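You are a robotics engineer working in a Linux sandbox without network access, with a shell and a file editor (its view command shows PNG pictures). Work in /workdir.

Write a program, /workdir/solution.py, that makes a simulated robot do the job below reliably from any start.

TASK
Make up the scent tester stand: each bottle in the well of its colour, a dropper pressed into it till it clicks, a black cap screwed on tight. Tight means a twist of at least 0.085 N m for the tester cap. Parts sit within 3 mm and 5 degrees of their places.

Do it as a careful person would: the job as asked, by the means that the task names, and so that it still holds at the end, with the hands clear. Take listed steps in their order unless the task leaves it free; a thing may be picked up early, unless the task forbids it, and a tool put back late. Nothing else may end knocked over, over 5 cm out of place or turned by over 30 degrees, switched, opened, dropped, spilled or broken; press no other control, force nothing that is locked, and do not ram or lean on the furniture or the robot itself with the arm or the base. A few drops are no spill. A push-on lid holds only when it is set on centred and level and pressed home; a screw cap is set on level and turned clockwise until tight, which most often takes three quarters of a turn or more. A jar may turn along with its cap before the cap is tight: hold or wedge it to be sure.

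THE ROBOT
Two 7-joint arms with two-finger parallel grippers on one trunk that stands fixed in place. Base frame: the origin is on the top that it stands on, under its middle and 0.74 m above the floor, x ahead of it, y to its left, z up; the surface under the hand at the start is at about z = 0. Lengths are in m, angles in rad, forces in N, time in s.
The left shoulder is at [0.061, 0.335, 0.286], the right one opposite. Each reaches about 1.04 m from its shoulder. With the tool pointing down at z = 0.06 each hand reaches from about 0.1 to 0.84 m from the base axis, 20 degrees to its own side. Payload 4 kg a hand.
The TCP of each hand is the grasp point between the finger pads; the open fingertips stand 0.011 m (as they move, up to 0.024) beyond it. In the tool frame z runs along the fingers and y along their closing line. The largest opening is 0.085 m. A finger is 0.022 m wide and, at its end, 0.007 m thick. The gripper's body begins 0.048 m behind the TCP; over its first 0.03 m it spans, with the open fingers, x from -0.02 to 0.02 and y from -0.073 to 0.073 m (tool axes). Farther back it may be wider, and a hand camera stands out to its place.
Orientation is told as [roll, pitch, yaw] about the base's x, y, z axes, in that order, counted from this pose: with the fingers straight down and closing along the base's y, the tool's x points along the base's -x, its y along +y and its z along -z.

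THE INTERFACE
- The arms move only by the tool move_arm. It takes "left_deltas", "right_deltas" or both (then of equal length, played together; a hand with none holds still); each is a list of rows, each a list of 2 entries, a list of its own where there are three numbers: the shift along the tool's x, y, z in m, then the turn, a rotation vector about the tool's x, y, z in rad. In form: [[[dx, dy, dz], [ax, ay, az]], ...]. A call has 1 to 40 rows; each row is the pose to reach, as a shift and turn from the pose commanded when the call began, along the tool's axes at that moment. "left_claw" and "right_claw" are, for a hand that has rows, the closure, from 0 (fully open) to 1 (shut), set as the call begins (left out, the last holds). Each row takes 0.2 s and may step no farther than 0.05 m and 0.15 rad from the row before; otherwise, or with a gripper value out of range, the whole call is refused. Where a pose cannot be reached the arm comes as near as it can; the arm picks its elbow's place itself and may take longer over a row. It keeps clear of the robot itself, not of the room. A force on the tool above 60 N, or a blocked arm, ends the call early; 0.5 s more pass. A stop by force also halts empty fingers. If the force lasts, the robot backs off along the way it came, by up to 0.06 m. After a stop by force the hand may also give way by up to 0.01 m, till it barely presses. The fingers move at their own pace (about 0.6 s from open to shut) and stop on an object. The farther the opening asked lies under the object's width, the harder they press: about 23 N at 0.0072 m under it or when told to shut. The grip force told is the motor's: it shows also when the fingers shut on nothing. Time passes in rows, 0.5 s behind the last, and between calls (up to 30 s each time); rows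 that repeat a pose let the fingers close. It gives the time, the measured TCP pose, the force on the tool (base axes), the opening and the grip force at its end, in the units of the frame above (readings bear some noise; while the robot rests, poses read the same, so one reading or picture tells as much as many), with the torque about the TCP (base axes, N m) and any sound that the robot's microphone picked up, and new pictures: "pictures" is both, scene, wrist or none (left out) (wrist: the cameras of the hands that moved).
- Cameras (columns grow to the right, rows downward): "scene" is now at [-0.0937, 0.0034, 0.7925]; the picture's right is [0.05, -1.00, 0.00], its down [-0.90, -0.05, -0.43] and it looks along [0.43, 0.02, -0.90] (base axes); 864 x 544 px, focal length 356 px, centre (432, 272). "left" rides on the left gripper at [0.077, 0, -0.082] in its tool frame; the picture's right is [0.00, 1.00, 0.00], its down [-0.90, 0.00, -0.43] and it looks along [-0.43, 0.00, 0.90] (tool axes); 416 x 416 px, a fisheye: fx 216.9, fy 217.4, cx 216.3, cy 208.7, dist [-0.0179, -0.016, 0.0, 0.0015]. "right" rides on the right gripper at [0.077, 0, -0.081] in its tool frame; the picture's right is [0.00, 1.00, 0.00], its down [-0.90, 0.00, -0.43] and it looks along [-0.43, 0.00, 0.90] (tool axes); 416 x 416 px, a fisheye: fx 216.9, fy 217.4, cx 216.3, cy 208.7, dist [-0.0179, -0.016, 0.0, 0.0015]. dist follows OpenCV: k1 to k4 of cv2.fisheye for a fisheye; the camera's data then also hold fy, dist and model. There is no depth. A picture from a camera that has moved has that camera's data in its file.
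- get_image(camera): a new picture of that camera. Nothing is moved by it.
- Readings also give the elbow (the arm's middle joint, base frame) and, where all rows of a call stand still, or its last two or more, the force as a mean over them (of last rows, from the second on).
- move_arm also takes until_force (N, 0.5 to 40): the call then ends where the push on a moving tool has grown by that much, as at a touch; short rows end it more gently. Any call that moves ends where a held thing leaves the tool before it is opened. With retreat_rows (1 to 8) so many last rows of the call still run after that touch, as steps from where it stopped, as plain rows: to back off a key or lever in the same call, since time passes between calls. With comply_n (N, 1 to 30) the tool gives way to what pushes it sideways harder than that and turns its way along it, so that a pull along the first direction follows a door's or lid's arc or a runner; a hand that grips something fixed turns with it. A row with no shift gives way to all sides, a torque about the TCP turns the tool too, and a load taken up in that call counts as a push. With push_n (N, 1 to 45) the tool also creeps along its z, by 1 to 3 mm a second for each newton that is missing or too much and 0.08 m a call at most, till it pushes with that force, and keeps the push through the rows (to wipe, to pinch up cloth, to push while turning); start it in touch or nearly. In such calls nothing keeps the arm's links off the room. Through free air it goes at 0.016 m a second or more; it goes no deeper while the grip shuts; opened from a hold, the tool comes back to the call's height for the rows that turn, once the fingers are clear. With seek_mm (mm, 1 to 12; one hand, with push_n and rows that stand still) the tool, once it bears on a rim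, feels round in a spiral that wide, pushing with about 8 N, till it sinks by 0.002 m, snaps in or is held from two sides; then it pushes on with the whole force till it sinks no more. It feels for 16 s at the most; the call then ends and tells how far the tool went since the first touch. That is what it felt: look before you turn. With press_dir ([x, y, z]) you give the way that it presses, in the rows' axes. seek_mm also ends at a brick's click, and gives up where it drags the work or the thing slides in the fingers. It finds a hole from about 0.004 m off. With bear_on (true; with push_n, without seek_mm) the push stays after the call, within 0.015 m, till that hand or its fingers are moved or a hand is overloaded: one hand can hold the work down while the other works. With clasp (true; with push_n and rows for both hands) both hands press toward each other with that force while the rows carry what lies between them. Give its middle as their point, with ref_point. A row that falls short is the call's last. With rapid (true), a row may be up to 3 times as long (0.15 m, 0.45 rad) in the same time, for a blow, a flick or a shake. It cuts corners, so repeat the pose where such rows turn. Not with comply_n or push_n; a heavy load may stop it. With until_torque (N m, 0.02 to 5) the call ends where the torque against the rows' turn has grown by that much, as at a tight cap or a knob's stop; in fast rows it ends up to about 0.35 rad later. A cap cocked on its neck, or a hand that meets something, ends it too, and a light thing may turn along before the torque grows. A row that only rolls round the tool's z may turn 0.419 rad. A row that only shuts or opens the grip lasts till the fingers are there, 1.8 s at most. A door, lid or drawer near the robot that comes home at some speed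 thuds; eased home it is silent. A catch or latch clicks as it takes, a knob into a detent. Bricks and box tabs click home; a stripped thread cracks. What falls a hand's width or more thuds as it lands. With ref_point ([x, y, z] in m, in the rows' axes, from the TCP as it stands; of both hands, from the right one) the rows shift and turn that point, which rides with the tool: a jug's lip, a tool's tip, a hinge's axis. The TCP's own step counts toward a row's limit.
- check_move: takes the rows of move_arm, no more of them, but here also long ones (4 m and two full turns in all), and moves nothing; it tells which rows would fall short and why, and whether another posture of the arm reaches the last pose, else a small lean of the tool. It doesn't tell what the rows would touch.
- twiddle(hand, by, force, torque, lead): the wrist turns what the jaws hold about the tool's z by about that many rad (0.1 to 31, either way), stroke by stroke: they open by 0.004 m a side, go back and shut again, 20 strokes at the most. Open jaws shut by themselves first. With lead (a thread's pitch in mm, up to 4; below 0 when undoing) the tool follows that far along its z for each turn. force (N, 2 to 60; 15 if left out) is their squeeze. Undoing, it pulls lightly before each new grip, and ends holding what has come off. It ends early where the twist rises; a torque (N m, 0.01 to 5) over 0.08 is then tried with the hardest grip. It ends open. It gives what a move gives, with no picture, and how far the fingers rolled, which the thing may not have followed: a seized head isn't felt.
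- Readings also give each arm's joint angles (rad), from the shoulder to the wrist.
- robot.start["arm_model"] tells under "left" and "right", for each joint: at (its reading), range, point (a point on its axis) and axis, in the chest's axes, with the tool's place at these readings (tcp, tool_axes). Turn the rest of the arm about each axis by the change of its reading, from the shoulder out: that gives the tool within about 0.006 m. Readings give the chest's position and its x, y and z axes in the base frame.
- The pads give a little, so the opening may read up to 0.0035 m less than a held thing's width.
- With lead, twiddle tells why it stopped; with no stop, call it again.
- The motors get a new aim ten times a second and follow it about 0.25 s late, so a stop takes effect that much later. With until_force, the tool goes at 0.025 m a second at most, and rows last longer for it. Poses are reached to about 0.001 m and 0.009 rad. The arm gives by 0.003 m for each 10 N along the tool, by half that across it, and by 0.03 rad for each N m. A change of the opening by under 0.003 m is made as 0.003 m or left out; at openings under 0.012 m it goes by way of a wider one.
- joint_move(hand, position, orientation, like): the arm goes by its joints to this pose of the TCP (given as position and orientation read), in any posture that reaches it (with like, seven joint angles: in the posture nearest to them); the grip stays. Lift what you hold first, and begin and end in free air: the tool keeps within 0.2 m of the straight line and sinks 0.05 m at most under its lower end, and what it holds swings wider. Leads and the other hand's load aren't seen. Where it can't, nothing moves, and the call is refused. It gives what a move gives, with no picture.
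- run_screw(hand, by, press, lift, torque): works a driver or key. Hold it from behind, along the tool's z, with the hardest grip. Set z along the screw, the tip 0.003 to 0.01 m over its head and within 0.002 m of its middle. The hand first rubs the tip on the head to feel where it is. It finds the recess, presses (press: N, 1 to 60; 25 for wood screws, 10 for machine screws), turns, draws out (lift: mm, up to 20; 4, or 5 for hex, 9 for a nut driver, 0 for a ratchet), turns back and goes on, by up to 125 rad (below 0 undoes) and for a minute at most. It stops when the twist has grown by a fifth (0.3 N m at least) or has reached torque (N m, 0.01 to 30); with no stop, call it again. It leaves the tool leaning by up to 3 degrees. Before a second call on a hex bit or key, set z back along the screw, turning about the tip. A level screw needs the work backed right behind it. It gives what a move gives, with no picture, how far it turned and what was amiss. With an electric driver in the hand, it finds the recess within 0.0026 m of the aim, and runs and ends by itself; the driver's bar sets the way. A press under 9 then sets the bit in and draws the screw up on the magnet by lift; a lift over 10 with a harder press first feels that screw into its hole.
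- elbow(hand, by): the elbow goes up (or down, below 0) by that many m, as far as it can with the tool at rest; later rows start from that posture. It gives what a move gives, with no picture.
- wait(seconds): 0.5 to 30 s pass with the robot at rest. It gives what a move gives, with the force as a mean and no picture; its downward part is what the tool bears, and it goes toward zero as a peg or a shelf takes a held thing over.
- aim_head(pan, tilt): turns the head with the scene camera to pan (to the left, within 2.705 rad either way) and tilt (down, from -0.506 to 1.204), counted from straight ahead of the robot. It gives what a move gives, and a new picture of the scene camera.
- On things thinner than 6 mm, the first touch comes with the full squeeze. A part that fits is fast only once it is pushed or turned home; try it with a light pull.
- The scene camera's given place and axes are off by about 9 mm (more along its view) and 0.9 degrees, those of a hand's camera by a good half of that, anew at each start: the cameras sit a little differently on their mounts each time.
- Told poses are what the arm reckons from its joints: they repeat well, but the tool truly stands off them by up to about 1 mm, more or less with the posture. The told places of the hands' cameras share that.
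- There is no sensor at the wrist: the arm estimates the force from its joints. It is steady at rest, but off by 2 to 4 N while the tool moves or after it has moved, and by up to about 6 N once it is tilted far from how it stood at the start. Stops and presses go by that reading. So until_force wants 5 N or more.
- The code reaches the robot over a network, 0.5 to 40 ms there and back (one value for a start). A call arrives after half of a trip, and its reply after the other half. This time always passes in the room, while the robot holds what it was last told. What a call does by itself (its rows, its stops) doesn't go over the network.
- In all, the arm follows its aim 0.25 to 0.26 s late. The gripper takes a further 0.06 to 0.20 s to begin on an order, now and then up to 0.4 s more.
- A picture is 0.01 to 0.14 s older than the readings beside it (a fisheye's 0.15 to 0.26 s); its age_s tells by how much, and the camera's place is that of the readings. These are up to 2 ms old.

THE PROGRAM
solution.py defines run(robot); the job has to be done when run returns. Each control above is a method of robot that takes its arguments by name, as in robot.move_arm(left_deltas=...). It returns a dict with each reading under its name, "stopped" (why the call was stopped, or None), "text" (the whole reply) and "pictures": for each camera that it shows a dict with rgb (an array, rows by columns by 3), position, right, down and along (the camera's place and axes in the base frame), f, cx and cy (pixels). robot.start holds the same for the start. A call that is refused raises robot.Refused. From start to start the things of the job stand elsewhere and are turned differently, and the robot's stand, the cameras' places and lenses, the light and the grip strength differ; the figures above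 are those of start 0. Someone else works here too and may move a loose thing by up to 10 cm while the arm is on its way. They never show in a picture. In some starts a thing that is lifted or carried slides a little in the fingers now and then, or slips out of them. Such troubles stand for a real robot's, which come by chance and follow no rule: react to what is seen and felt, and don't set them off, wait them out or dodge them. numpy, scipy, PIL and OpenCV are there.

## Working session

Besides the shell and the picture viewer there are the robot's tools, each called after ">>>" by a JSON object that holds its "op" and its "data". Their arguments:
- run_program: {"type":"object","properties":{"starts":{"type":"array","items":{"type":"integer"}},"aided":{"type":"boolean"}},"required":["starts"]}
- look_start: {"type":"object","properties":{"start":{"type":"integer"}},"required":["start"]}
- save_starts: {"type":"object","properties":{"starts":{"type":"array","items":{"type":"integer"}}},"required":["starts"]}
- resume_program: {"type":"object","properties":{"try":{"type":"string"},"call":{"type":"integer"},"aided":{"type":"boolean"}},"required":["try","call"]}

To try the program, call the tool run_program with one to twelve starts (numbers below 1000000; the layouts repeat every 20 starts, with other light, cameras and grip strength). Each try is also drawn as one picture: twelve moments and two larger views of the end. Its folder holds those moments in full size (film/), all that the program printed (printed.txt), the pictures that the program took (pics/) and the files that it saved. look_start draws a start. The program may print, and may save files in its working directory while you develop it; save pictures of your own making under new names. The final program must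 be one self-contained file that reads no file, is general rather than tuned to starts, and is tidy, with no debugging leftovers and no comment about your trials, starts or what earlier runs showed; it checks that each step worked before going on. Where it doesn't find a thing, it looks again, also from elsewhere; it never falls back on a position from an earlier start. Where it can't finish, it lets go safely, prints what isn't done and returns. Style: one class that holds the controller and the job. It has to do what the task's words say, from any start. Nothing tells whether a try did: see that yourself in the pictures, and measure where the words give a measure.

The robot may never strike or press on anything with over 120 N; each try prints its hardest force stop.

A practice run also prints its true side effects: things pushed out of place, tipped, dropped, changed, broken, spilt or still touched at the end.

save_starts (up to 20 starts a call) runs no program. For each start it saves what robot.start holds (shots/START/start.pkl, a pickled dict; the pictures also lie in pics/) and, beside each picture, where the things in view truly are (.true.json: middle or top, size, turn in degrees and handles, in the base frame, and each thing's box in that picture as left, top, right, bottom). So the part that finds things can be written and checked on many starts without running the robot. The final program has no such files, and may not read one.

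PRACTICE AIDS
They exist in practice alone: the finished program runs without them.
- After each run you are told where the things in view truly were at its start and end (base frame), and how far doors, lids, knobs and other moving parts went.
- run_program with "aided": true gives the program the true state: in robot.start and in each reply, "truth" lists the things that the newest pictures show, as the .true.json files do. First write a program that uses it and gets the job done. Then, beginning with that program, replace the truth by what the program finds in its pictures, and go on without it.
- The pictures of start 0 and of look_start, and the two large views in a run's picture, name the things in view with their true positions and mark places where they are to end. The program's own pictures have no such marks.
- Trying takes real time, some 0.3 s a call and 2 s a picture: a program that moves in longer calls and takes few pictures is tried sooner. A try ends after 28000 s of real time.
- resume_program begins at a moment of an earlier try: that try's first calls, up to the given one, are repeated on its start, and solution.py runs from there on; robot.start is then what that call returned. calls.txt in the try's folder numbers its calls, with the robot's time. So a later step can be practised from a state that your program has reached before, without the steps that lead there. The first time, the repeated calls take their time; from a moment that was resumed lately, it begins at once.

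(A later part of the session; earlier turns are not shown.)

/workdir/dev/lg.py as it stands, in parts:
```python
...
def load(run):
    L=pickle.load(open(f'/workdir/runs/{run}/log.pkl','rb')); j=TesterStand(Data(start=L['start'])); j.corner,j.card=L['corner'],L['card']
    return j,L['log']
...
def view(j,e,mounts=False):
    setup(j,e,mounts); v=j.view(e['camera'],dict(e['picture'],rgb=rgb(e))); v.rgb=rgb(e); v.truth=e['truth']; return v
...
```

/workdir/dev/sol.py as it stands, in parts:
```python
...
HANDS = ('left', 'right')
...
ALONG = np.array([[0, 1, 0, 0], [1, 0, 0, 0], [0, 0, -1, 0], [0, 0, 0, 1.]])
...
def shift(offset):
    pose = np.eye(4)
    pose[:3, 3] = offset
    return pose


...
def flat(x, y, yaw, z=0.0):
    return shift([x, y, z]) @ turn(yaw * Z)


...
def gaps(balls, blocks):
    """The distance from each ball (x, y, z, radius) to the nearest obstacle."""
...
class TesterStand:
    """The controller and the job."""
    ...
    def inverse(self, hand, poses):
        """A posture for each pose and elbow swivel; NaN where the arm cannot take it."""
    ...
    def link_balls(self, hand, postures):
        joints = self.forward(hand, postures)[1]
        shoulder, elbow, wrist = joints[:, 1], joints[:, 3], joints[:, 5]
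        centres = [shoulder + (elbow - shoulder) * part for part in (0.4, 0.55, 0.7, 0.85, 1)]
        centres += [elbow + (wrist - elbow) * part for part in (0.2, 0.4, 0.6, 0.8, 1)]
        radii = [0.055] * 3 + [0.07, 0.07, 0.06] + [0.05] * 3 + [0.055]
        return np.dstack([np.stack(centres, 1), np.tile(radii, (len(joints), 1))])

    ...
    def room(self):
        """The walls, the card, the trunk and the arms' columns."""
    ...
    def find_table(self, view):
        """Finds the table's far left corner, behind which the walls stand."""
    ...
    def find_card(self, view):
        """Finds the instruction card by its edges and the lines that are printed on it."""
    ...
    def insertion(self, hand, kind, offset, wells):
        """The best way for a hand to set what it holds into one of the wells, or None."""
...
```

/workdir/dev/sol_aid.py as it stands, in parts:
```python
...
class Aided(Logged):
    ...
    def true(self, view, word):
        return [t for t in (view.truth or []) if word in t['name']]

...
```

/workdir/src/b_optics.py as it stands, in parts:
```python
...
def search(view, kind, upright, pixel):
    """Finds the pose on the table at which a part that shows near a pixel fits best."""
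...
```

View /workdir/pics/m.png

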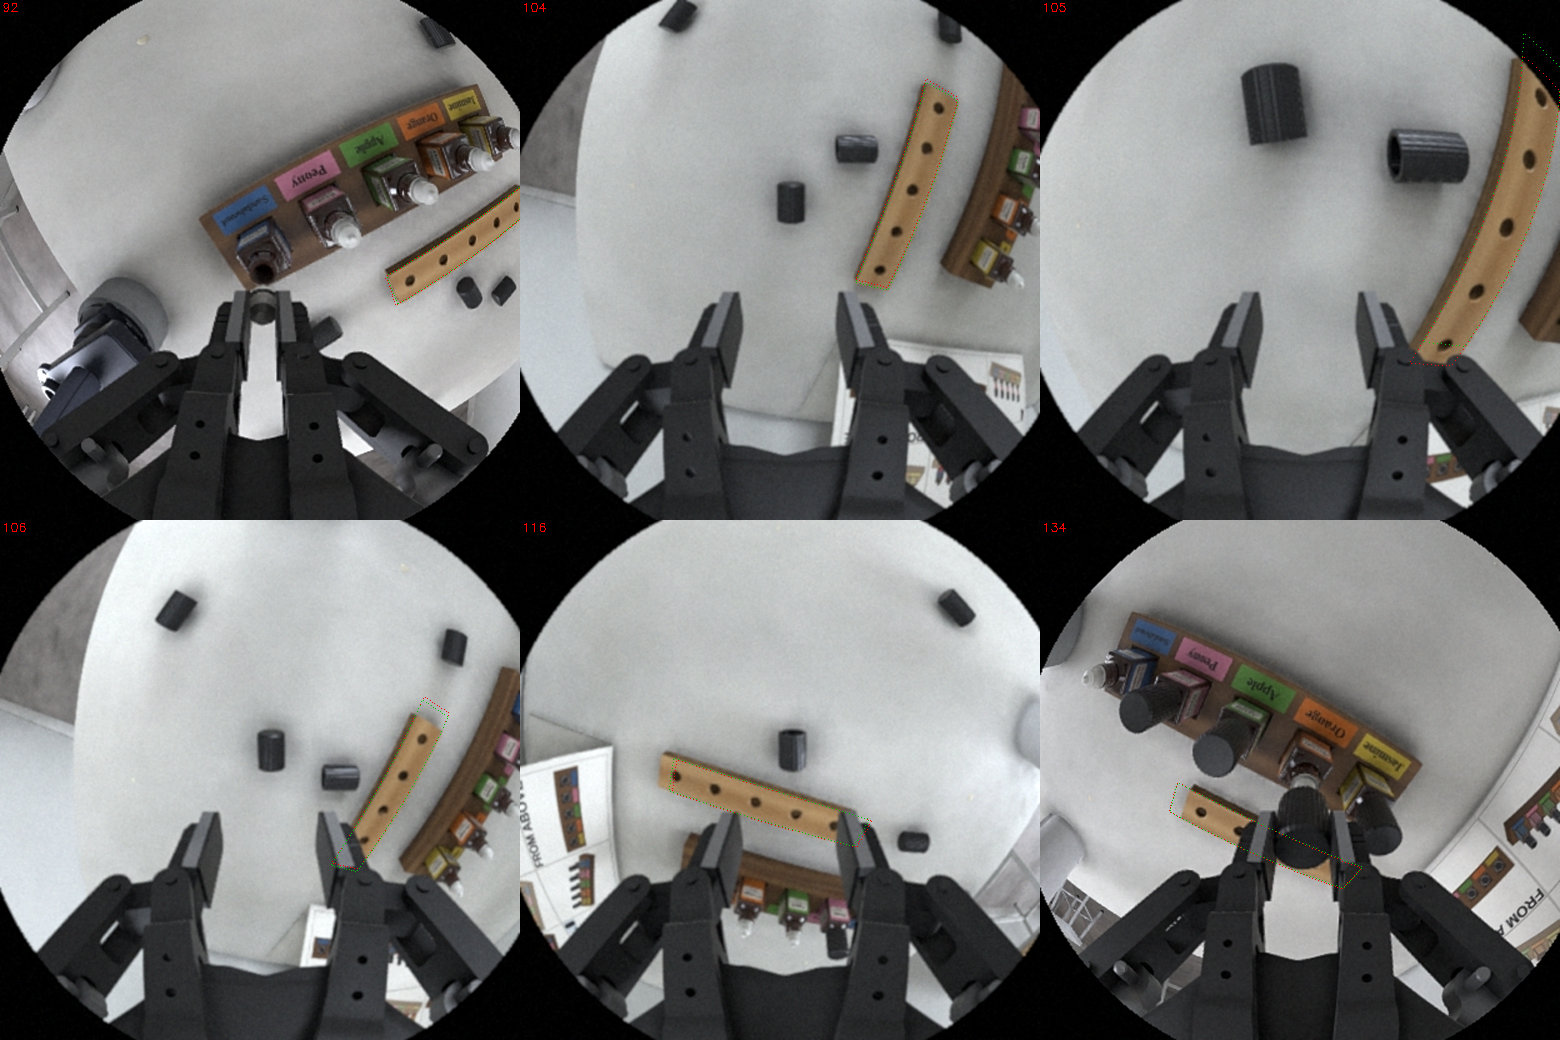

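```bash
cd /workdir/runs; for s in 5:540:575 6:1190:1230 9:1255:1295; do IFS=: read n a b <<<"$s"; echo == $n; awk -v a=$a -v b=$b '$1>a && $1<b' 012_start$n/trace.txt | grep -v "swing<\|set_opening" | cut -c1-190; done
```

```text
== 5
  540.4    glide<rise<insert r dt 0.9 [0.2487, 0.1575, 0.1705] w 0.0224 F [0.2, 1.2, 0.9] q [1.19, 0.61, -0.02, 1.46, 0.02, 1.06, 0.14]   
  541.4 LOOK 83 right insert
  541.4 SEATED dropper 1 True [0.87, 1.0] ('dropper insert', [0.262, -0.046, 0.007], 102)
  541.4 PLAN dropper [0.262, -0.046, 0.008] right well None cost 5.61 lean 0 open 0.039 pass False off [-0.0, -0.0, 0.0187]
  547.0 LOOK 84 right close_in
  547.0 PLAN dropper [0.261, -0.046, 0.008] right well None cost 5.65 lean 0 open 0.039 pass False off [-0.0, 0.0, 0.0187]
  549.3    glide<reach<go_on r dt 2.3 [0.2603, -0.046, 0.0592] w 0.0395 F [0.4, 0.0, 1.7] q [0.92, 0.52, -0.03, 2.16, 0.02, 0.46, 0.88]   
  550.3 LOOK 85 right close_in
  550.3 PLAN dropper [0.261, -0.046, 0.008] right well None cost 5.56 lean 0 open 0.039 pass False off [0.0, 0.0, 0.0187]
  553.6    glide<reach<go_on r dt 3.3 [0.2605, -0.0458, 0.0599] w 0.0395 F [-0.3, 0.9, 0.8] q [0.95, 0.52, -0.01, 2.16, 0.02, 0.46, 0.84]   
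  553.6 PICK dropper dropper insert well None err [0.7, -0.7, -0.5] clues [-6.82, 28.54, -5.7] yaw 103 25.0
  555.4    glide<feel_to<pick r dt 1.8 [0.2614, -0.0454, 0.026] w 0.0395 F [0.6, -0.3, 2.2] q [0.94, 0.61, -0.01, 2.19, 0.02, 0.34, 0.83]  {'until_force': 10.0} 
  558.0    glide<reach<pick r dt 1.5 [0.2617, -0.0456, 0.1803] w 0.0164 F [0.6, 0.6, -0.8] q [0.9, 0.26, -0.05, 2.01, 0.02, 0.87, 0.84]   
  559.1 LOOK 86 right pick
  559.1 HELD right dropper 1 change [-0.0, -0.0, -1.3] turn 0.0 err [-0.5, 0.4, 0.5] tilt 102.3 102 score [[0.55, 0.91]]
  563.6 LOOK 87 right set_down
  565.5    glide<reach<set_down r dt 1.9 [0.4092, -0.2429, 0.0473] w 0.0164 F [-0.8, 0.3, 1.4] q [-0.03, 0.58, -0.11, 2.17, -0.4, 0.42, 1.88]   
  566.8    glide<set_down<advance r dt 1.3 [0.4098, -0.2441, 0.0281] w 0.0164 F [0.9, 0.0, 1.6] q [-0.04, 0.63, -0.12, 2.17, -0.4, 0.36, 1.89]  {'until_force': 7.0} 
  569.3    glide<reach<set_down r dt 1.6 [0.4095, -0.2432, 0.18] w 0.0312 F [1.6, 1.1, -0.1] q [0.02, 0.28, -0.04, 2.02, -0.27, 0.84, 1.69]   
  570.3 LOOK 88 right set_down
  570.3 PLAN dropper [0.409, -0.239, 0.008] right well 2 cost 0.76 lean 12 open 0.028 pass True off [0.0175, 0.0, 0.0187]
== 6
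 1191.2    screw_cap<insert<advance r dt 11.4 [0.4032, 0.0734, 0.1134] w 0.0387 F [-0.5, -0.8, 0.7] q [0.66, 0.74, -0.34, 1.48, 0.27, 0.97, 0.46]  {'by': 1.9} ['fingers rolled: 0.035', 'stro
 1193.3    glide<rise<insert r dt 0.9 [0.4039, 0.073, 0.1804] w 0.0355 F [-1.4, -0.2, -0.1] q [0.65, 0.66, -0.37, 1.39, 0.24, 1.13, 0.49]   
 1194.4 LOOK 136 right insert
 1194.4 SEATED cap 0 True [0.53, 0.69] ('tester cap', [0.403, 0.074, 0.09], 0)
 1194.4 PLAN cap [0.17, -0.374, 0.013] right well None cost 6.11 lean 42 open 0.048 pass False off [0.006, 0.0, 0.0147]
 1200.0 LOOK 137 right close_in
 1200.0 PLAN cap [0.172, -0.374, 0.013] right well None cost 6.04 lean 42 open 0.048 pass False off [0.006, 0.0, 0.0147]
 1202.7    glide<reach<go_on r dt 2.7 [0.1759, -0.3738, 0.0601] w 0.0483 F [1.2, -0.9, 1.8] q [-0.16, 0.73, 0.02, 2.26, 0.09, 0.89, 0.04]   
 1203.7 LOOK 138 right close_in
 1203.7 PLAN cap [0.171, -0.374, 0.013] right well None cost 6.08 lean 42 open 0.048 pass False off [0.006, 0.0, 0.0147]
 1208.2    glide<reach<go_on r dt 4.5 [0.1765, -0.3745, 0.0615] w 0.0488 F [1.1, -1.0, 2.2] q [-0.16, 0.72, 0.02, 2.26, 0.09, 0.89, 0.04]   
 1208.2 PICK cap tester cap well None err [-77.0, 458.5, 210.5] clues [7.36, -0.36, 0.0] yaw -3 18.0
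 1210.1    glide<feel_to<pick r dt 1.9 [0.1761, -0.3732, 0.0277] w 0.0488 F [1.5, 0.5, 3.0] q [-0.16, 0.83, 0.02, 2.26, 0.1, 0.79, 0.03]  {'until_force': 10.0} 
 1212.8    glide<reach<pick r dt 1.6 [0.1756, -0.3738, 0.1802] w 0.0259 F [1.3, 0.4, 1.1] q [-0.16, 0.38, 0.01, 2.19, 0.08, 1.29, 0.06]   
 1213.8 LOOK 139 right pick
 1213.8 HELD right cap 1 change [1.1, 0.0, 1.0] turn 8.3 err [202.5, -459.6, -86.4] tilt 81.8 0 score [[1.27, 0.67]]
 1217.8 LOOK 140 right set_down
 1220.2    glide<reach<set_down r dt 2.4 [0.2049, -0.0903, 0.0523] w 0.0259 F [1.0, 1.6, 2.9] q [0.57, 0.83, -0.03, 1.92, -0.42, 1.08, -0.26]   
 1221.5    glide<set_down<advance r dt 1.3 [0.2052, -0.0896, 0.0323] w 0.0259 F [-0.6, 2.0, 3.4] q [0.56, 0.88, -0.04, 1.92, -0.43, 1.04, -0.24]  {'until_force': 7.0} 
 1224.3    glide<reach<set_down r dt 1.6 [0.206, -0.0889, 0.1803] w 0.0408 F [1.2, 0.5, 1.6] q [0.57, 0.56, -0.03, 1.86, -0.38, 1.39, -0.4]   
 1225.4 LOOK 141 right set_down
 1225.4 PLAN cap [0.196, -0.087, 0.013] left well 1 cost 0.89 lean 0 open 0.043 pass True off [-0.014, 0.0, 0.0148]
== 9
 1256.7    screw_cap<insert<advance l dt 11.0 [0.4895, 0.2359, 0.1147] w 0.0387 F [-0.4, -0.1, 1.4] q [0.36, 0.54, 0.21, 1.82, -0.14, 0.79, -1.01]  {'by': 1.9} ['fingers rolled: 0.035', 'str
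 1259.0    glide<rise<insert l dt 1.1 [0.4892, 0.2359, 0.1803] w 0.0361 F [-1.1, -0.3, 1.5] q [0.38, 0.44, 0.23, 1.74, -0.11, 0.98, -1.04]   
 1260.0 LOOK 156 left insert
 1260.0 SEATED cap 4 True [0.57, 1.0] ('tester cap', [0.491, 0.292, 0.09], 0)
 1260.0 PLAN cap [0.198, -0.32, 0.013] left well None cost 5.56 lean 0 open 0.048 pass False off [-0.0, 0.0, 0.0147]
 1270.1 LOOK 157 left close_in
 1270.1 PLAN cap [0.197, -0.32, 0.013] left well None cost 5.48 lean 0 open 0.048 pass False off [0.0, 0.0, 0.0147]
 1272.2    glide<reach<go_on l dt 2.1 [0.1972, -0.32, 0.0611] w 0.048 F [0.1, 0.3, 1.9] q [1.37, 1.08, 0.02, 0.86, -0.02, 1.2, -1.99]   
 1273.2 LOOK 158 left close_in
 1273.2 PLAN cap [0.197, -0.321, 0.013] left well None cost 5.51 lean 0 open 0.048 pass False off [-0.0, 0.0, 0.0147]
 1274.8    glide<reach<go_on l dt 1.6 [0.196, -0.3213, 0.0609] w 0.048 F [-1.4, 0.9, 1.6] q [1.37, 1.09, 0.02, 0.84, -0.02, 1.22, -1.99]   
 1274.8 PICK cap tester cap well None err [-77.0, 321.2, 599.1] clues [3.16, 2.33, 0.0] yaw 36 121.0
 1276.7    glide<feel_to<pick l dt 1.9 [0.1973, -0.3211, 0.027] w 0.048 F [-0.6, -1.3, 2.3] q [1.37, 1.12, 0.02, 0.88, -0.02, 1.14, -1.98]  {'until_force': 10.0} 
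 1279.8    glide<reach<pick l dt 1.6 [0.1969, -0.3195, 0.1794] w 0.0255 F [-0.9, -0.1, 0.7] q [1.37, 0.98, 0.03, 0.69, -0.03, 1.47, -1.98]   
 1280.8 LOOK 159 left pick
 1280.8 HELD left cap 1 change [-0.0, 0.0, -0.8] turn 0.0 err [598.8, -320.8, 72.1] tilt 90.1 0 score [[1.01, 0.65]]
 1286.1 LOOK 160 left set_down
 1287.8    glide<reach<set_down l dt 1.7 [0.2896, 0.0598, 0.0475] w 0.0255 F [0.2, -0.7, 0.9] q [0.85, 0.56, -0.02, 2.15, 0.02, 0.43, -0.88]   
 1289.1    glide<set_down<advance l dt 1.3 [0.2898, 0.0603, 0.0284] w 0.0255 F [-1.1, 0.2, 0.7] q [0.86, 0.61, -0.01, 2.16, 0.02, 0.37, -0.88]  {'until_force': 7.0} 
 1291.8    glide<reach<set_down l dt 1.6 [0.2904, 0.0603, 0.1799] w 0.0405 F [-1.2, -0.5, 1.4] q [0.84, 0.27, -0.02, 2.0, 0.01, 0.87, -0.87]   
 1292.8 LOOK 161 left set_down
 1292.8 PLAN cap [0.29, 0.063, 0.013] right well 0 cost -0.13 lean 0 open 0.043 pass True off [-0.014, 0.0, 0.0148]
```

```bash
cd /workdir/runs; awk '$1>790 && $1<880' 012_start4/trace.txt | cut -c1-400; cd ../dev; cat > t_screw.py <<'E'
import re,sys,numpy as np
for r in sys.argv[1:]:
    T=open(f'../runs/{r}/trace.txt').read().split('\n'); cur=[]
    for l in T:
        if 'screw_cap' in l:
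            q=eval(re.search(r' q (\[[^\]]*\])',l).group(1)); by=re.search(r"'by': ([\d.]+)",l); rolled=re.search(r'fingers rolled\D*([\d.]+)',l)
            cur.append((float(l.split()[0]),q,by and float(by.group(1)),rolled and float(rolled.group(1)),'torque asked' in l, eval(re.search(r'\[[^\]]*\]',l).group())))
        if 'SEATED cap' in l:
            Q=np.array([c[1] for c in cur]); P=np.array([c[5] for c in cur])
            print(r,'dt %.0f'%(cur[-1][0]-cur[0][0]),'q3 %.2f..%.2f'%(Q[:,2].min(),Q[:,2].max()),'q7 %.1f..%.1f'%(Q[:,6].min(),Q[:,6].max()),'xy drift %.1f'%(np.ptp(P[:,:2],axis=0).max()*1e3),'dz %.1f'%((P[-1,2]-P[0,2])*1e3),[(c[2],c[3],'T'*c[4]) for c in cur if c[2]]); cur=[]
E
python3 t_screw.py 012_start{2,4,5,6,7,8,9}
```

```text
  791.5    swing<travel<attempt l dt 6.1 [0.4441, 0.3336, 0.1799] w 0.0259 F [0.8, -1.2, -0.9] q [0.02, 0.33, 0.03, 1.92, 0.0, 0.89, -1.04] dq 0.03  
  792.5 LOOK 116 left line_up
  792.5 HELD left cap 1 change [0.0, 0.0, -0.2] turn -0.0 err [-724.1, 143.9, 132.4] tilt 0.1 90 score [[0.81, 0.76]]
  793.6    glide<reach<go_on l dt 1.1 [0.4443, 0.334, 0.1529] w 0.0259 F [2.4, -1.1, -0.8] q [0.02, 0.37, 0.03, 1.96, 0.0, 0.81, -1.03]   
  794.7 LOOK 117 left line_up
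  794.7 HELD left cap 1 change [0.0, -0.0, -0.0] turn -0.0 err [-724.4, 144.4, 104.9] tilt 0.1 90 score [[0.73, 0.76]]
  795.8    glide<reach<go_on l dt 1.1 [0.4443, 0.334, 0.152] w 0.0259 F [1.4, -0.3, -0.5] q [0.02, 0.38, 0.03, 1.95, 0.0, 0.81, -1.04]   
  795.8 AIM cap tester cap well 0 miss [-239.8, -695.1] tilt 90
  798.0    glide<lower<lower l dt 2.2 [0.4444, 0.3337, 0.1182] w 0.0259 F [1.4, 0.3, 1.3] q [0.02, 0.44, 0.03, 2.0, -0.0, 0.7, -1.04]  {'until_force': 7.0} ['stopped in row 2 (left hand): the force on the tool changed by as much as was asked; the commanded pose now li']
  798.0 LOWERED cap height -0.9
  799.1    press<screw_cap<insert l dt 1.1 [0.4445, 0.3337, 0.1182] w 0.0259 F [0.5, 0.4, 5.6] q [0.02, 0.44, 0.03, 2.0, -0.0, 0.7, -1.04]  {'push_n': 5.0} 
  802.5    glide<screw_cap<insert l dt 3.4 [0.4446, 0.3333, 0.1174] w 0.0259 F [-0.4, -1.6, 4.6] q [-0.35, 0.49, -0.47, 1.99, 0.34, 0.73, 0.52]  {'push_n': 5.0} 
  803.8    set_opening<let_go<screw_cap l dt 1.3 [0.4446, 0.3333, 0.1175] w 0.0358 F [1.1, -1.2, -0.7] q [-0.35, 0.49, -0.47, 1.99, 0.34, 0.73, 0.52]   
  807.1    glide<screw_cap<insert l dt 3.3 [0.4447, 0.3334, 0.1151] w 0.0358 F [1.5, -1.1, -1.0] q [0.05, 0.44, 0.07, 2.0, -0.03, 0.69, -1.01]   
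  815.0    screw_cap<insert<advance l dt 7.9 [0.4443, 0.3327, 0.1148] w 0.0384 F [0.8, -0.7, -0.1] q [-0.26, 0.48, -0.35, 1.99, 0.26, 0.71, 0.61]  {'by': 1.9} ['fingers rolled: 1.902', 'strokes: 2']
  818.3    glide<screw_cap<insert l dt 3.3 [0.4446, 0.3326, 0.115] w 0.0384 F [1.4, -1.1, -0.6] q [0.13, 0.44, 0.18, 2.0, -0.1, 0.7, -0.93]   
  826.2    screw_cap<insert<advance l dt 7.9 [0.4438, 0.3339, 0.114] w 0.0387 F [2.0, -0.1, -1.4] q [-0.22, 0.47, -0.3, 2.0, 0.23, 0.7, 0.64]  {'by': 1.9} ['fingers rolled: 1.902', 'strokes: 2']
  829.5    glide<screw_cap<insert l dt 3.3 [0.4443, 0.3337, 0.114] w 0.0387 F [2.0, -0.4, -0.8] q [0.17, 0.45, 0.23, 2.01, -0.13, 0.7, -0.9]   
  837.4    screw_cap<insert<advance l dt 7.9 [0.4435, 0.3344, 0.1128] w 0.0387 F [0.4, -1.2, -1.1] q [-0.22, 0.47, -0.29, 2.0, 0.22, 0.7, 0.65]  {'by': 1.9} ['fingers rolled: 1.902', 'strokes: 2']
  840.7    glide<screw_cap<insert l dt 3.3 [0.444, 0.3343, 0.1129] w 0.0387 F [2.1, 0.4, 0.3] q [0.18, 0.45, 0.24, 2.01, -0.14, 0.69, -0.89]   
  855.4    screw_cap<insert<advance l dt 14.7 [0.4431, 0.3337, 0.1122] w 0.0384 F [0.8, 0.0, 0.0] q [-0.21, 0.47, -0.26, 2.0, 0.2, 0.69, 0.61]  {'by': 1.9} ['fingers rolled: 1.257', 'strokes: 3', 'stopped: the twist at the wrist rose to the torque asked for']
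  858.8    glide<screw_cap<insert l dt 3.4 [0.4432, 0.3339, 0.1123] w 0.0384 F [1.6, -1.8, -0.1] q [0.18, 0.45, 0.26, 2.02, -0.17, 0.68, -0.92]   
  870.4    screw_cap<insert<advance l dt 11.6 [0.4433, 0.3339, 0.1121] w 0.0387 F [0.8, 0.2, 0.0] q [0.16, 0.45, 0.22, 2.02, -0.14, 0.68, -0.81]  {'by': 1.9} ['fingers rolled: 0.035', 'strokes: 2', 'stopped: the twist at the wrist rose to the torque asked for']
  871.6    set_opening<let_go<insert l dt 1.2 [0.4433, 0.3339, 0.1121] w 0.0355 F [0.8, 0.2, 0.0] q [0.16, 0.45, 0.22, 2.02, -0.14, 0.68, -0.81]   
  872.6    glide<rise<insert l dt 1.0 [0.4431, 0.334, 0.1803] w 0.0355 F [2.3, -1.1, -1.4] q [0.19, 0.32, 0.25, 1.93, -0.1, 0.89, -0.85]   
  873.6 LOOK 118 left insert
  873.6 SEATED cap 0 True [0.61, 0.77] ('tester cap', [0.204, -0.362, 0.013], 90)
  873.6 PLAN cap [0.466, -0.057, 0.013] right well 1 cost -0.13 lean 0 open 0.043 pass True off [0.014, 0.0, 0.0148]
  878.8    swing<travel<attempt r dt 5.2 [0.4797, -0.0528, 0.1805] w 0.0435 F [0.7, 1.1, -2.9] q [0.27, 0.63, -0.51, 1.48, 0.33, 1.11, 2.57] dq 0.02  
  879.8 LOOK 119 right close_in
  879.8 PLAN cap [0.465, -0.058, 0.013] right well 1 cost -0.22 lean 0 open 0.043 pass True off [0.014, 0.0, 0.0148]
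012_start2 dt 71 q3 -0.43..0.43 q7 -0.9..0.9 xy drift 2.1 dz -6.0 [(1.9, 1.902, ''), (1.9, 1.902, ''), (1.9, 1.902, ''), (1.9, 1.257, 'T'), (1.9, 0.035, 'T')]
012_start2 dt 72 q3 -0.47..0.43 q7 -1.0..0.9 xy drift 1.1 dz -6.5 [(1.9, 1.902, ''), (1.9, 1.902, ''), (1.9, 1.902, ''), (1.9, 1.257, 'T'), (1.9, 0.035, 'T')]
012_start2 dt 71 q3 -0.51..0.48 q7 -1.0..0.9 xy drift 1.6 dz -4.8 [(1.9, 1.902, ''), (1.9, 1.902, ''), (1.9, 1.902, ''), (1.9, 1.257, 'T'), (1.9, 0.035, 'T')]
012_start2 dt 71 q3 -0.57..-0.04 q7 -1.1..0.6 xy drift 1.3 dz -5.0 [(1.9, 1.902, ''), (1.9, 1.902, ''), (1.9, 1.902, ''), (1.9, 1.361, 'T'), (1.9, 0.035, 'T')]
012_start2 dt 71 q3 -0.56..-0.02 q7 -1.2..0.4 xy drift 2.6 dz -4.3 [(1.9, 1.902, ''), (1.9, 1.902, ''), (1.9, 1.902, ''), (1.9, 1.257, 'T'), (1.9, 0.035, 'T')]
012_start4 dt 71 q3 -0.47..0.26 q7 -1.0..0.7 xy drift 1.8 dz -6.1 [(1.9, 1.902, ''), (1.9, 1.902, ''), (1.9, 1.902, ''), (1.9, 1.257, 'T'), (1.9, 0.035, 'T')]
012_start4 dt 70 q3 -0.51..0.12 q7 -0.7..0.9 xy drift 3.1 dz -6.7 [(1.9, 1.902, ''), (1.9, 1.902, ''), (1.9, 1.902, ''), (1.9, 1.361, 'T'), (1.9, 0.035, 'T')]
012_start4 dt 72 q3 -0.45..0.42 q7 -0.6..1.2 xy drift 2.0 dz -7.2 [(1.9, 1.902, ''), (1.9, 1.902, ''), (1.9, 1.902, ''), (1.9, 1.257, 'T'), (1.9, 0.035, 'T')]
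012_start4 dt 72 q3 -0.39..0.41 q7 -0.7..1.2 xy drift 2.5 dz -9.4 [(1.9, 1.902, ''), (1.9, 1.902, ''), (1.9, 1.902, ''), (1.9, 1.257, 'T'), (1.9, 0.035, 'T')]
012_start4 dt 72 q3 -0.29..0.33 q7 -0.7..1.1 xy drift 2.2 dz -8.2 [(1.9, 1.902, ''), (1.9, 1.902, ''), (1.9, 1.902, ''), (1.9, 1.361, 'T'), (1.9, 0.035, 'T')]
012_start5 dt 71 q3 -0.56..0.40 q7 -0.8..1.1 xy drift 3.7 dz -4.2 [(1.9, 1.902, ''), (1.9, 1.902, ''), (1.9, 1.902, ''), (1.9, 1.257, 'T'), (1.9, 0.052, 'T')]
012_start5 dt 71 q3 -0.40..0.43 q7 -0.9..1.0 xy drift 1.6 dz -6.4 [(1.9, 1.902, ''), (1.9, 1.902, ''), (1.9, 1.902, ''), (1.9, 1.361, 'T'), (1.9, 0.035, 'T')]
012_start5 dt 71 q3 -0.51..0.06 q7 -0.9..0.7 xy drift 2.0 dz -5.1 [(1.9, 1.902, ''), (1.9, 1.902, ''), (1.9, 1.902, ''), (1.9, 1.257, 'T'), (1.9, 0.035, 'T')]
012_start5 dt 71 q3 -0.50..0.03 q7 -1.0..0.6 xy drift 3.6 dz -4.0 [(1.9, 1.902, ''), (1.9, 1.902, ''), (1.9, 1.902, ''), (1.9, 1.257, 'T'), (1.9, 0.035, 'T')]
012_start5 dt 70 q3 -0.55..0.42 q7 -0.7..1.2 xy drift 2.1 dz -6.6 [(1.9, 1.902, ''), (1.9, 1.902, ''), (1.9, 1.902, ''), (1.9, 1.257, 'T'), (1.9, 0.035, 'T')]
012_start6 dt 72 q3 -0.42..0.49 q7 -0.8..1.0 xy drift 1.9 dz -7.3 [(1.9, 1.902, ''), (1.9, 1.902, ''), (1.9, 1.902, ''), (1.9, 1.257, 'T'), (1.9, 0.035, 'T')]
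012_start6 dt 71 q3 -0.44..0.44 q7 -0.7..1.1 xy drift 2.5 dz -4.8 [(1.9, 1.902, ''), (1.9, 1.902, ''), (1.9, 1.902, ''), (1.9, 1.257, 'T'), (1.9, 0.035, 'T')]
012_start6 dt 71 q3 -0.43..0.18 q7 -1.6..0.2 xy drift 2.2 dz -4.8 [(1.9, 1.902, ''), (1.9, 1.902, ''), (1.9, 1.902, ''), (1.9, 1.257, 'T'), (1.9, 0.035, 'T')]
012_start6 dt 71 q3 -0.38..0.43 q7 -1.0..0.8 xy drift 2.1 dz -6.0 [(1.9, 1.902, ''), (1.9, 1.902, ''), (1.9, 1.902, ''), (1.9, 1.361, 'T'), (1.9, 0.035, 'T')]
012_start6 dt 72 q3 -0.40..0.46 q7 -0.9..0.9 xy drift 1.8 dz -4.6 [(1.9, 1.902, ''), (1.9, 1.902, ''), (1.9, 1.902, ''), (1.9, 1.361, 'T'), (1.9, 0.035, 'T')]
012_start7 dt 71 q3 -0.65..0.38 q7 -0.2..1.7 xy drift 1.6 dz -6.5 [(1.9, 1.902, ''), (1.9, 1.902, ''), (1.9, 1.902, ''), (1.9, 1.257, 'T'), (1.9, 0.052, 'T')]
012_start7 dt 78 q3 -0.42..0.21 q7 -2.3..-0.1 xy drift 2.2 dz -6.0 [(1.8, 1.798, ''), (1.9, 1.902, ''), (1.9, 1.902, ''), (1.9, 1.902, ''), (1.9, 0.384, 'T'), (1.9, 0.052, 'T')]
012_start7 dt 71 q3 -0.53..0.46 q7 -1.1..0.7 xy drift 2.3 dz -5.5 [(1.9, 1.902, ''), (1.9, 1.902, ''), (1.9, 1.902, ''), (1.9, 1.344, 'T'), (1.9, 0.052, 'T')]
012_start7 dt 71 q3 -0.52..0.49 q7 -1.1..0.8 xy drift 2.7 dz -5.5 [(1.9, 1.902, ''), (1.9, 1.902, ''), (1.9, 1.902, ''), (1.9, 1.257, 'T'), (1.9, 0.035, 'T')]
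012_start7 dt 71 q3 -0.58..0.46 q7 -0.7..1.2 xy drift 1.6 dz -6.1 [(1.9, 1.902, ''), (1.9, 1.902, ''), (1.9, 1.902, ''), (1.9, 1.257, 'T'), (1.9, 0.035, 'T')]
012_start8 dt 72 q3 -0.55..0.46 q7 -0.9..1.0 xy drift 1.6 dz -6.6 [(1.9, 1.902, ''), (1.9, 1.902, ''), (1.9, 1.902, ''), (1.9, 1.257, 'T'), (1.9, 0.052, 'T')]
012_start8 dt 71 q3 -0.37..0.47 q7 -1.0..0.8 xy drift 1.4 dz -6.3 [(1.9, 1.902, ''), (1.9, 1.902, ''), (1.9, 1.902, ''), (1.9, 1.257, 'T'), (1.9, 0.035, 'T')]
012_start8 dt 71 q3 -0.53..0.49 q7 -0.8..1.1 xy drift 1.2 dz -6.4 [(1.9, 1.902, ''), (1.9, 1.902, ''), (1.9, 1.902, ''), (1.9, 1.257, 'T'), (1.9, 0.052, 'T')]
012_start8 dt 71 q3 -0.50..0.48 q7 -0.6..1.2 xy drift 1.5 dz -6.1 [(1.9, 1.902, ''), (1.9, 1.902, ''), (1.9, 1.902, ''), (1.9, 1.274, 'T'), (1.9, 0.035, 'T')]
012_start8 dt 71 q3 -0.57..0.44 q7 -1.0..0.9 xy drift 2.7 dz -5.4 [(1.9, 1.902, ''), (1.9, 1.902, ''), (1.9, 1.902, ''), (1.9, 1.257, 'T'), (1.9, 0.052, 'T')]
012_start9 dt 70 q3 -0.48..0.25 q7 -1.0..0.7 xy drift 2.1 dz -4.6 [(1.9, 1.902, ''), (1.9, 1.902, ''), (1.9, 1.902, ''), (1.9, 1.257, 'T'), (1.9, 0.035, 'T')]
012_start9 dt 71 q3 -0.50..0.12 q7 -0.6..1.0 xy drift 2.7 dz -4.3 [(1.9, 1.902, ''), (1.9, 1.902, ''), (1.9, 1.902, ''), (1.9, 1.257, 'T'), (1.9, 0.157, 'T')]
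012_start9 dt 71 q3 -0.47..0.26 q7 -0.8..0.8 xy drift 2.0 dz -5.2 [(1.9, 1.902, ''), (1.9, 1.902, ''), (1.9, 1.902, ''), (1.9, 1.257, 'T'), (1.9, 0.035, 'T')]
012_start9 dt 70 q3 -0.51..0.23 q7 -1.2..0.5 xy drift 1.4 dz -5.2 [(1.9, 1.902, ''), (1.9, 1.902, ''), (1.9, 1.902, ''), (1.9, 1.257, 'T'), (1.9, 0.035, 'T')]
012_start9 dt 70 q3 -0.50..0.39 q7 -1.2..0.5 xy drift 1.7 dz -5.4 [(1.9, 1.902, ''), (1.9, 1.902, ''), (1.9, 1.902, ''), (1.9, 1.257, 'T'), (1.9, 0.035, 'T')]
```

```bash
cd /workdir/dev; export OMP_NUM_THREADS=1; cat fake.py | head -80; cat > t_wall.py <<'E'
from lg import *
import json
np.set_printoptions(precision=2,suppress=True,linewidth=200)
for s in range(20):
    S=pickle.load(open(f'../shots/{s}/start.pkl','rb')); j=TesterStand(Data(start=S))
    v=j.view('scene',S['pictures']['scene']); j.find_table(v); j.find_card(v)
    T=json.load(open(glob.glob(f'/workdir/shots/{s}/**/*scene*.true.json',recursive=True)[0])); T=T['things'] if isinstance(T,dict) else T
    st=[t for t in T if 'stand' in t['name']][0]; j.stand=flat(*st['centre'][:2],np.radians(st['yaw'])); j.level=[2]*5
    out=[]
    for w in range(5):
        row=[]
        for h in HANDS:
            run=j.insertion(h,'cap',shift(.0245*Z)@ALONG,[w])
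            if run is None: row.append('  -  '); continue
            Q=j.inverse(h,run.poses[-1:])[0][:5]; Q=Q[~np.isnan(Q).any(1)]
            row.append('%5.2f'%gaps(j.link_balls(h,Q),j.room()).min())
        out.append('/'.join(row))
    print(s,np.array(j.corner),st['centre'][:2],' | '.join(out))
E
python3 t_wall.py
```

```text
import sys,pickle,time,os; sys.path.insert(0,'/workdir/dev')
import importlib
S=importlib.import_module(os.environ.get('MOD','sol_aid')); globals().update(vars(S))
from lay import things
BOARD={0:(.38,-.065),1:(.41,-.29),2:(.4,-.18),3:(.41,-.18),4:(.4,-.17),5:(.38,-.09),6:(.4,-.27),7:(.34,-.08),8:(.38,-.11),9:(.38,-.15),10:(.3,-.17),11:(.38,-.17),12:(.39,-.15),13:(.39,-.16),14:(.39,-.05),15:(.38,-.17),16:(.37,-.15),17:(.39,-.17),18:(.39,-.26),19:(.29,-.16)}
class Fake:
    class Refused(Exception): pass
    def __init__(s,k,T=None):
        os.chdir('/workdir')
        s.start=pickle.load(open(f'shots/{k}/start.pkl','rb')); s.j=TesterStand(Data(start=s.start)); s.t=0
        s.q={h:s.j.posture(h) for h in HANDS}; s.w={h:.085 for h in HANDS}; s.hold={h:None for h in HANDS}; s.obj=[]; s.turned=0
        s.fixed=[dict(name='dropper board',centre=[*BOARD[k],.007],yaw=0,tilt=0)]
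        for t in T or things(k):
            n=t['name'];c=t['centre'];a=np.radians(t['yaw'])
            if 'stand' in n: s.fixed.append(t); s.stand=flat(*c[:2],a)
            elif 'cap' in n: s.obj.append(Data(name=n,kind='cap',pose=lying_pose('cap',*c[:2],a+np.pi)))
            elif 'insert' in n: s.obj.append(Data(name=n,kind='dropper',pose=lying_pose('dropper',*c[:2],a)))
            else: s.obj.append(Data(name=n,kind='bottle',pose=upright_pose('bottle',*c[:2],a)))
        os.makedirs(f'/tmp/f{os.getpid()}',exist_ok=True); os.chdir(f'/tmp/f{os.getpid()}')
    def P(s,h): return s.j.forward(h,[s.q[h]])[0][0]
    def ik(s,h,T,q):
        q=np.array(q,float)
        for _ in range(30):
            Ps=s.j.forward(h,np.vstack([q,q+1e-4*np.eye(7)]))[0]
            e=np.concatenate(between(Ps[0],T))
            if norm(e)<1e-5: break
            D=inv(Ps[0])@Ps[1:]; J=np.c_[D[:,:3,3],D[:,2,1],D[:,0,2],D[:,1,0]].T/1e-4
            q+=np.clip(J.T@np.linalg.solve(J@J.T+1e-5*np.eye(6),e),-.3,.3)
        return q
    def reply(s,**k):
        o=dict(t=round(s.t,1),stopped=None,text='')
        for h in HANDS:
            T=s.P(h)
            if s.hold[h]: s.hold[h][0].pose=T@s.hold[h][1]
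            o.update({h+'_position':T[:3,3].tolist(),h+'_orientation':Rotation.from_matrix((T@DOWN)[:3,:3]).as_euler('xyz').tolist(),h+'_joint angles':s.q[h].tolist(),h+'_grip_width':s.w[h],h+'_contact_force':0})
        o.update(k); return o
    def aim_head(s,**k): return s.reply(pictures=s.start['pictures'])
    def wait(s,seconds): s.t+=seconds; return s.reply()
    def get_image(s,camera):
        p=dict(s.start['pictures'][camera]); T=s.P(camera); p['position']=moved(T,[.077,0,-.082]); p['rgb']=p['rgb'][:8,:8]
        tr=[dict(name=o.name,centre=o.pose[:3,3].round(4).tolist(),tilt=0,yaw=np.degrees(heading(o.pose[:3,0 if is_upright(o.pose) else 2]))+180*(o.kind=='cap')) for o in s.obj]
        return dict(pictures={camera:p},truth=tr+s.fixed)
    def joint_move(s,hand,position,orientation,like):
        T=shift(position); T[:3,:3]=Rotation.from_euler('xyz',orientation).as_matrix(); q=s.ik(hand,T@DOWN,like)
        s.t+=.5+2.95*np.abs(q-s.q[hand]).max(); s.q[hand]=q; return s.reply()
    def check_move(s,**k): return dict(text='every row is in reach')
    def twiddle(s,hand,by,**k):
        s.t+=8; s.turned+=by; s.q[hand]=s.ik(hand,s.P(hand)@turn(by*Z)@shift(.001*Z),s.q[hand])
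        return s.reply(text='torque asked' if s.turned>7 else '')
    def move_arm(s,**k):
        h='left' if 'left_deltas' in k else 'right'; rows=k[h+'_deltas']; assert len(rows)<=40
        T0=s.P(h); extra={}; s.t+=.5+.2*len(rows)+2*('until_force' in k)
        for a,b in rows: s.q[h]=s.ik(h,T0@shift(a)@turn(b),s.q[h])
        if s.hold[h] and 'until_force' in k:
            o=s.hold[h][0]; c=(s.P(h)@s.hold[h][1])[:3,3]; l=moved(inv(s.stand),c)
            if abs(l[0])<.15 and abs(l[1])<.04 and c[2]<PARTS[o.kind].seat: s.q[h]=s.ik(h,shift((PARTS[o.kind].seat-c[2])*Z)@s.P(h),s.q[h]); extra['stopped']='force'; s.turned=0
        if k.get('push_n',0)>14: extra['heard']='snap'
        c=k.get(h+'_claw')
        if c is not None:
            s.t+=.6; s.reply(); s.w[h]=.085*(1-c)
            if c<1: s.hold[h]=None
            else:
                T=s.P(h); o=min(s.obj,key=lambda o:norm(o.pose[:3,3]-moved(T,.018*Z))); off=inv(T)@o.pose; p=PARTS[o.kind]
                if norm(off[:3,3]-.018*Z)<.035:
                    s.hold[h]=(o,off); s.w[h]=2*p.half[2] if abs(off[1,2])>.7 else p.head_width if off[2,2]<-.9 else p.foot_width if abs(off[0,3])>.012 else 2*p.half[0]
        return s.reply(**extra)
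def go(k,T=None,tag=None):
    t=time.time(); r=Fake(k,T); j=Aided(r); j.work()
    tr=open('trace.txt').read(); open(f'/tmp/trace{tag or k}.txt','w').write(tr)
    print('start',tag or k,'cpu %.0f'%(time.time()-t),'relays',tr.count('let_go<set_down'),'parks',tr.count('swing<park'))
if __name__=='__main__' or True:
    for k in sys.argv[1:]: go(int(k))
0 [0.8  0.81] [0.199, 0.154]  0.01/-0.04 |  0.04/-0.07 |  0.05/-0.07 |   -  /-0.08 |   -  /-0.05
1 [0.82 0.57] [0.305, 0.031]  0.01/-0.06 | -0.01/-0.04 | -0.01/-0.03 | -0.01/-0.00 |  0.01/ 0.02
2 [0.82 0.68] [0.26, 0.077] -0.02/-0.01 | -0.01/-0.03 | -0.01/-0.05 |  0.00/-0.04 |  0.03/-0.01
3 [0.81 0.66] [0.282, 0.054] -0.02/-0.01 | -0.02/-0.03 | -0.02/-0.04 |  0.01/-0.02 |  0.04/ 0.02
4 [0.79 0.71] [0.439, 0.222]  0.05/  -   |  0.05/  -   |  0.05/ 0.05 |  0.05/ 0.05 |  0.05/ 0.05
5 [0.8  0.82] [0.303, 0.14]   -  /-0.08 |  0.01/-0.06 |  0.02/-0.03 |  0.04/ 0.01 |  0.05/ 0.05
6 [0.82 0.6 ] [0.408, -0.038]  0.05/ 0.04 |  0.05/ 0.05 |  0.05/ 0.05 |  0.05/ 0.05 |  0.05/ 0.05
7 [0.76 0.8 ] [0.172, 0.15]   -  /-0.08 |   -  /-0.09 |  0.05/-0.07 |  0.03/-0.06 |  0.01/-0.03
8 [0.76 0.74] [0.298, 0.003]  0.05/ 0.05 |  0.01/ 0.01 | -0.03/-0.03 | -0.03/-0.03 | -0.02/-0.02
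9 [0.78 0.71] [0.488, 0.348]  0.05/  -   |  0.05/  -   |  0.05/  -   |  0.05/  -   |  0.05/  -  
10 [0.7  0.69] [0.303, 0.067] -0.02/-0.02 | -0.02/-0.04 | -0.01/-0.04 |  0.02/-0.01 |  0.05/ 0.03
11 [0.79 0.68] [0.295, 0.133]  0.05/ 0.05 |  0.04/ 0.01 |  0.01/-0.04 |  0.01/-0.07 |  0.04/-0.07
12 [0.78 0.71] [0.468, 0.244]  0.05/  -   |  0.05/  -   |  0.05/  -   |  0.05/ 0.05 |  0.05/ 0.05
13 [0.79 0.68] [0.278, 0.157]  0.05/-0.08 |  0.02/-0.08 |  0.01/-0.04 |  0.04/ 0.00 |  0.05/ 0.04
14 [0.79 0.78] [0.356, 0.207]  0.00/-0.05 |  0.03/-0.01 |  0.05/ 0.02 |  0.05/ 0.05 |  0.05/  -  
15 [0.75 0.68] [0.261, 0.231]  0.05/ 0.04 |  0.05/ 0.00 |  0.03/-0.04 |   -  /-0.08 |   -  /-0.09
16 [0.79 0.71] [0.29, 0.234]  0.05/ 0.05 |  0.05/ 0.02 |  0.04/-0.01 |   -  /-0.05 |   -  /-0.09
17 [0.79 0.7 ] [0.334, 0.055]  0.04/ 0.01 |  0.02/-0.01 |  0.01/-0.01 | -0.00/-0.00 | -0.01/ 0.01
18 [0.8 0.6] [0.326, 0.018]  0.02/-0.01 |  0.00/-0.02 | -0.01/-0.01 | -0.01/-0.00 | -0.01/ 0.01
19 [0.7  0.71] [0.258, -0.045]  0.01/ 0.03 | -0.03/-0.01 | -0.05/-0.02 | -0.04/ 0.00 | -0.04/ 0.01
```

```bash
cd /workdir/dev; export OMP_NUM_THREADS=1; sed -i 's/gaps(j.link_balls(h,Q),j.room())/gaps(j.link_balls(h,Q),j.room()[:2]+j.room()[-1:])/' t_wall.py; python3 t_wall.py
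```

```text
0 [0.8  0.81] [0.199, 0.154]  0.45/ 0.45 |  0.42/ 0.45 |  0.37/ 0.45 |   -  / 0.46 |   -  / 0.45
1 [0.82 0.57] [0.305, 0.031]  0.13/ 0.38 |  0.17/ 0.41 |  0.19/ 0.39 |  0.21/ 0.38 |  0.23/ 0.36
2 [0.82 0.68] [0.26, 0.077]  0.34/ 0.46 |  0.32/ 0.45 |  0.29/ 0.44 |  0.25/ 0.41 |  0.21/ 0.38
3 [0.81 0.66] [0.282, 0.054]  0.32/ 0.45 |  0.30/ 0.43 |  0.28/ 0.41 |  0.25/ 0.37 |  0.22/ 0.34
4 [0.79 0.71] [0.439, 0.222]  0.13/  -   |  0.16/  -   |  0.20/ 0.25 |  0.24/ 0.26 |  0.26/ 0.26
5 [0.8  0.82] [0.303, 0.14]   -  / 0.45 |  0.36/ 0.41 |  0.36/ 0.36 |  0.32/ 0.32 |  0.27/ 0.27
6 [0.82 0.6 ] [0.408, -0.038]  0.20/ 0.29 |  0.23/ 0.29 |  0.24/ 0.29 |  0.26/ 0.28 |  0.28/ 0.28
7 [0.76 0.8 ] [0.172, 0.15]   -  / 0.40 |   -  / 0.41 |  0.37/ 0.41 |  0.41/ 0.41 |  0.41/ 0.41
8 [0.76 0.74] [0.298, 0.003]  0.29/ 0.29 |  0.34/ 0.34 |  0.37/ 0.37 |  0.38/ 0.39 |  0.39/ 0.40
9 [0.78 0.71] [0.488, 0.348]  0.09/  -   |  0.11/  -   |  0.13/  -   |  0.16/  -   |  0.20/  -  
10 [0.7  0.69] [0.303, 0.067]  0.33/ 0.33 |  0.32/ 0.32 |  0.30/ 0.31 |  0.27/ 0.30 |  0.23/ 0.26
11 [0.79 0.68] [0.295, 0.133]  0.23/ 0.30 |  0.23/ 0.34 |  0.24/ 0.39 |  0.26/ 0.42 |  0.29/ 0.44
12 [0.78 0.71] [0.468, 0.244]  0.13/  -   |  0.16/  -   |  0.19/  -   |  0.23/ 0.26 |  0.26/ 0.27
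13 [0.79 0.68] [0.278, 0.157]  0.28/ 0.45 |  0.24/ 0.43 |  0.21/ 0.41 |  0.19/ 0.37 |  0.18/ 0.32
14 [0.79 0.78] [0.356, 0.207]  0.35/ 0.41 |  0.30/ 0.39 |  0.27/ 0.36 |  0.24/ 0.33 |  0.22/  -  
15 [0.75 0.68] [0.261, 0.231]  0.16/ 0.30 |  0.16/ 0.35 |  0.17/ 0.39 |   -  / 0.40 |   -  / 0.40
16 [0.79 0.71] [0.29, 0.234]  0.19/ 0.30 |  0.19/ 0.35 |  0.19/ 0.39 |   -  / 0.42 |   -  / 0.42
17 [0.79 0.7 ] [0.334, 0.055]  0.22/ 0.36 |  0.27/ 0.36 |  0.31/ 0.37 |  0.33/ 0.37 |  0.35/ 0.37
18 [0.8 0.6] [0.326, 0.018]  0.16/ 0.38 |  0.20/ 0.37 |  0.23/ 0.37 |  0.25/ 0.37 |  0.27/ 0.37
19 [0.7  0.71] [0.258, -0.045]  0.27/ 0.27 |  0.31/ 0.31 |  0.32/ 0.33 |  0.34/ 0.34 |  0.36/ 0.36
```

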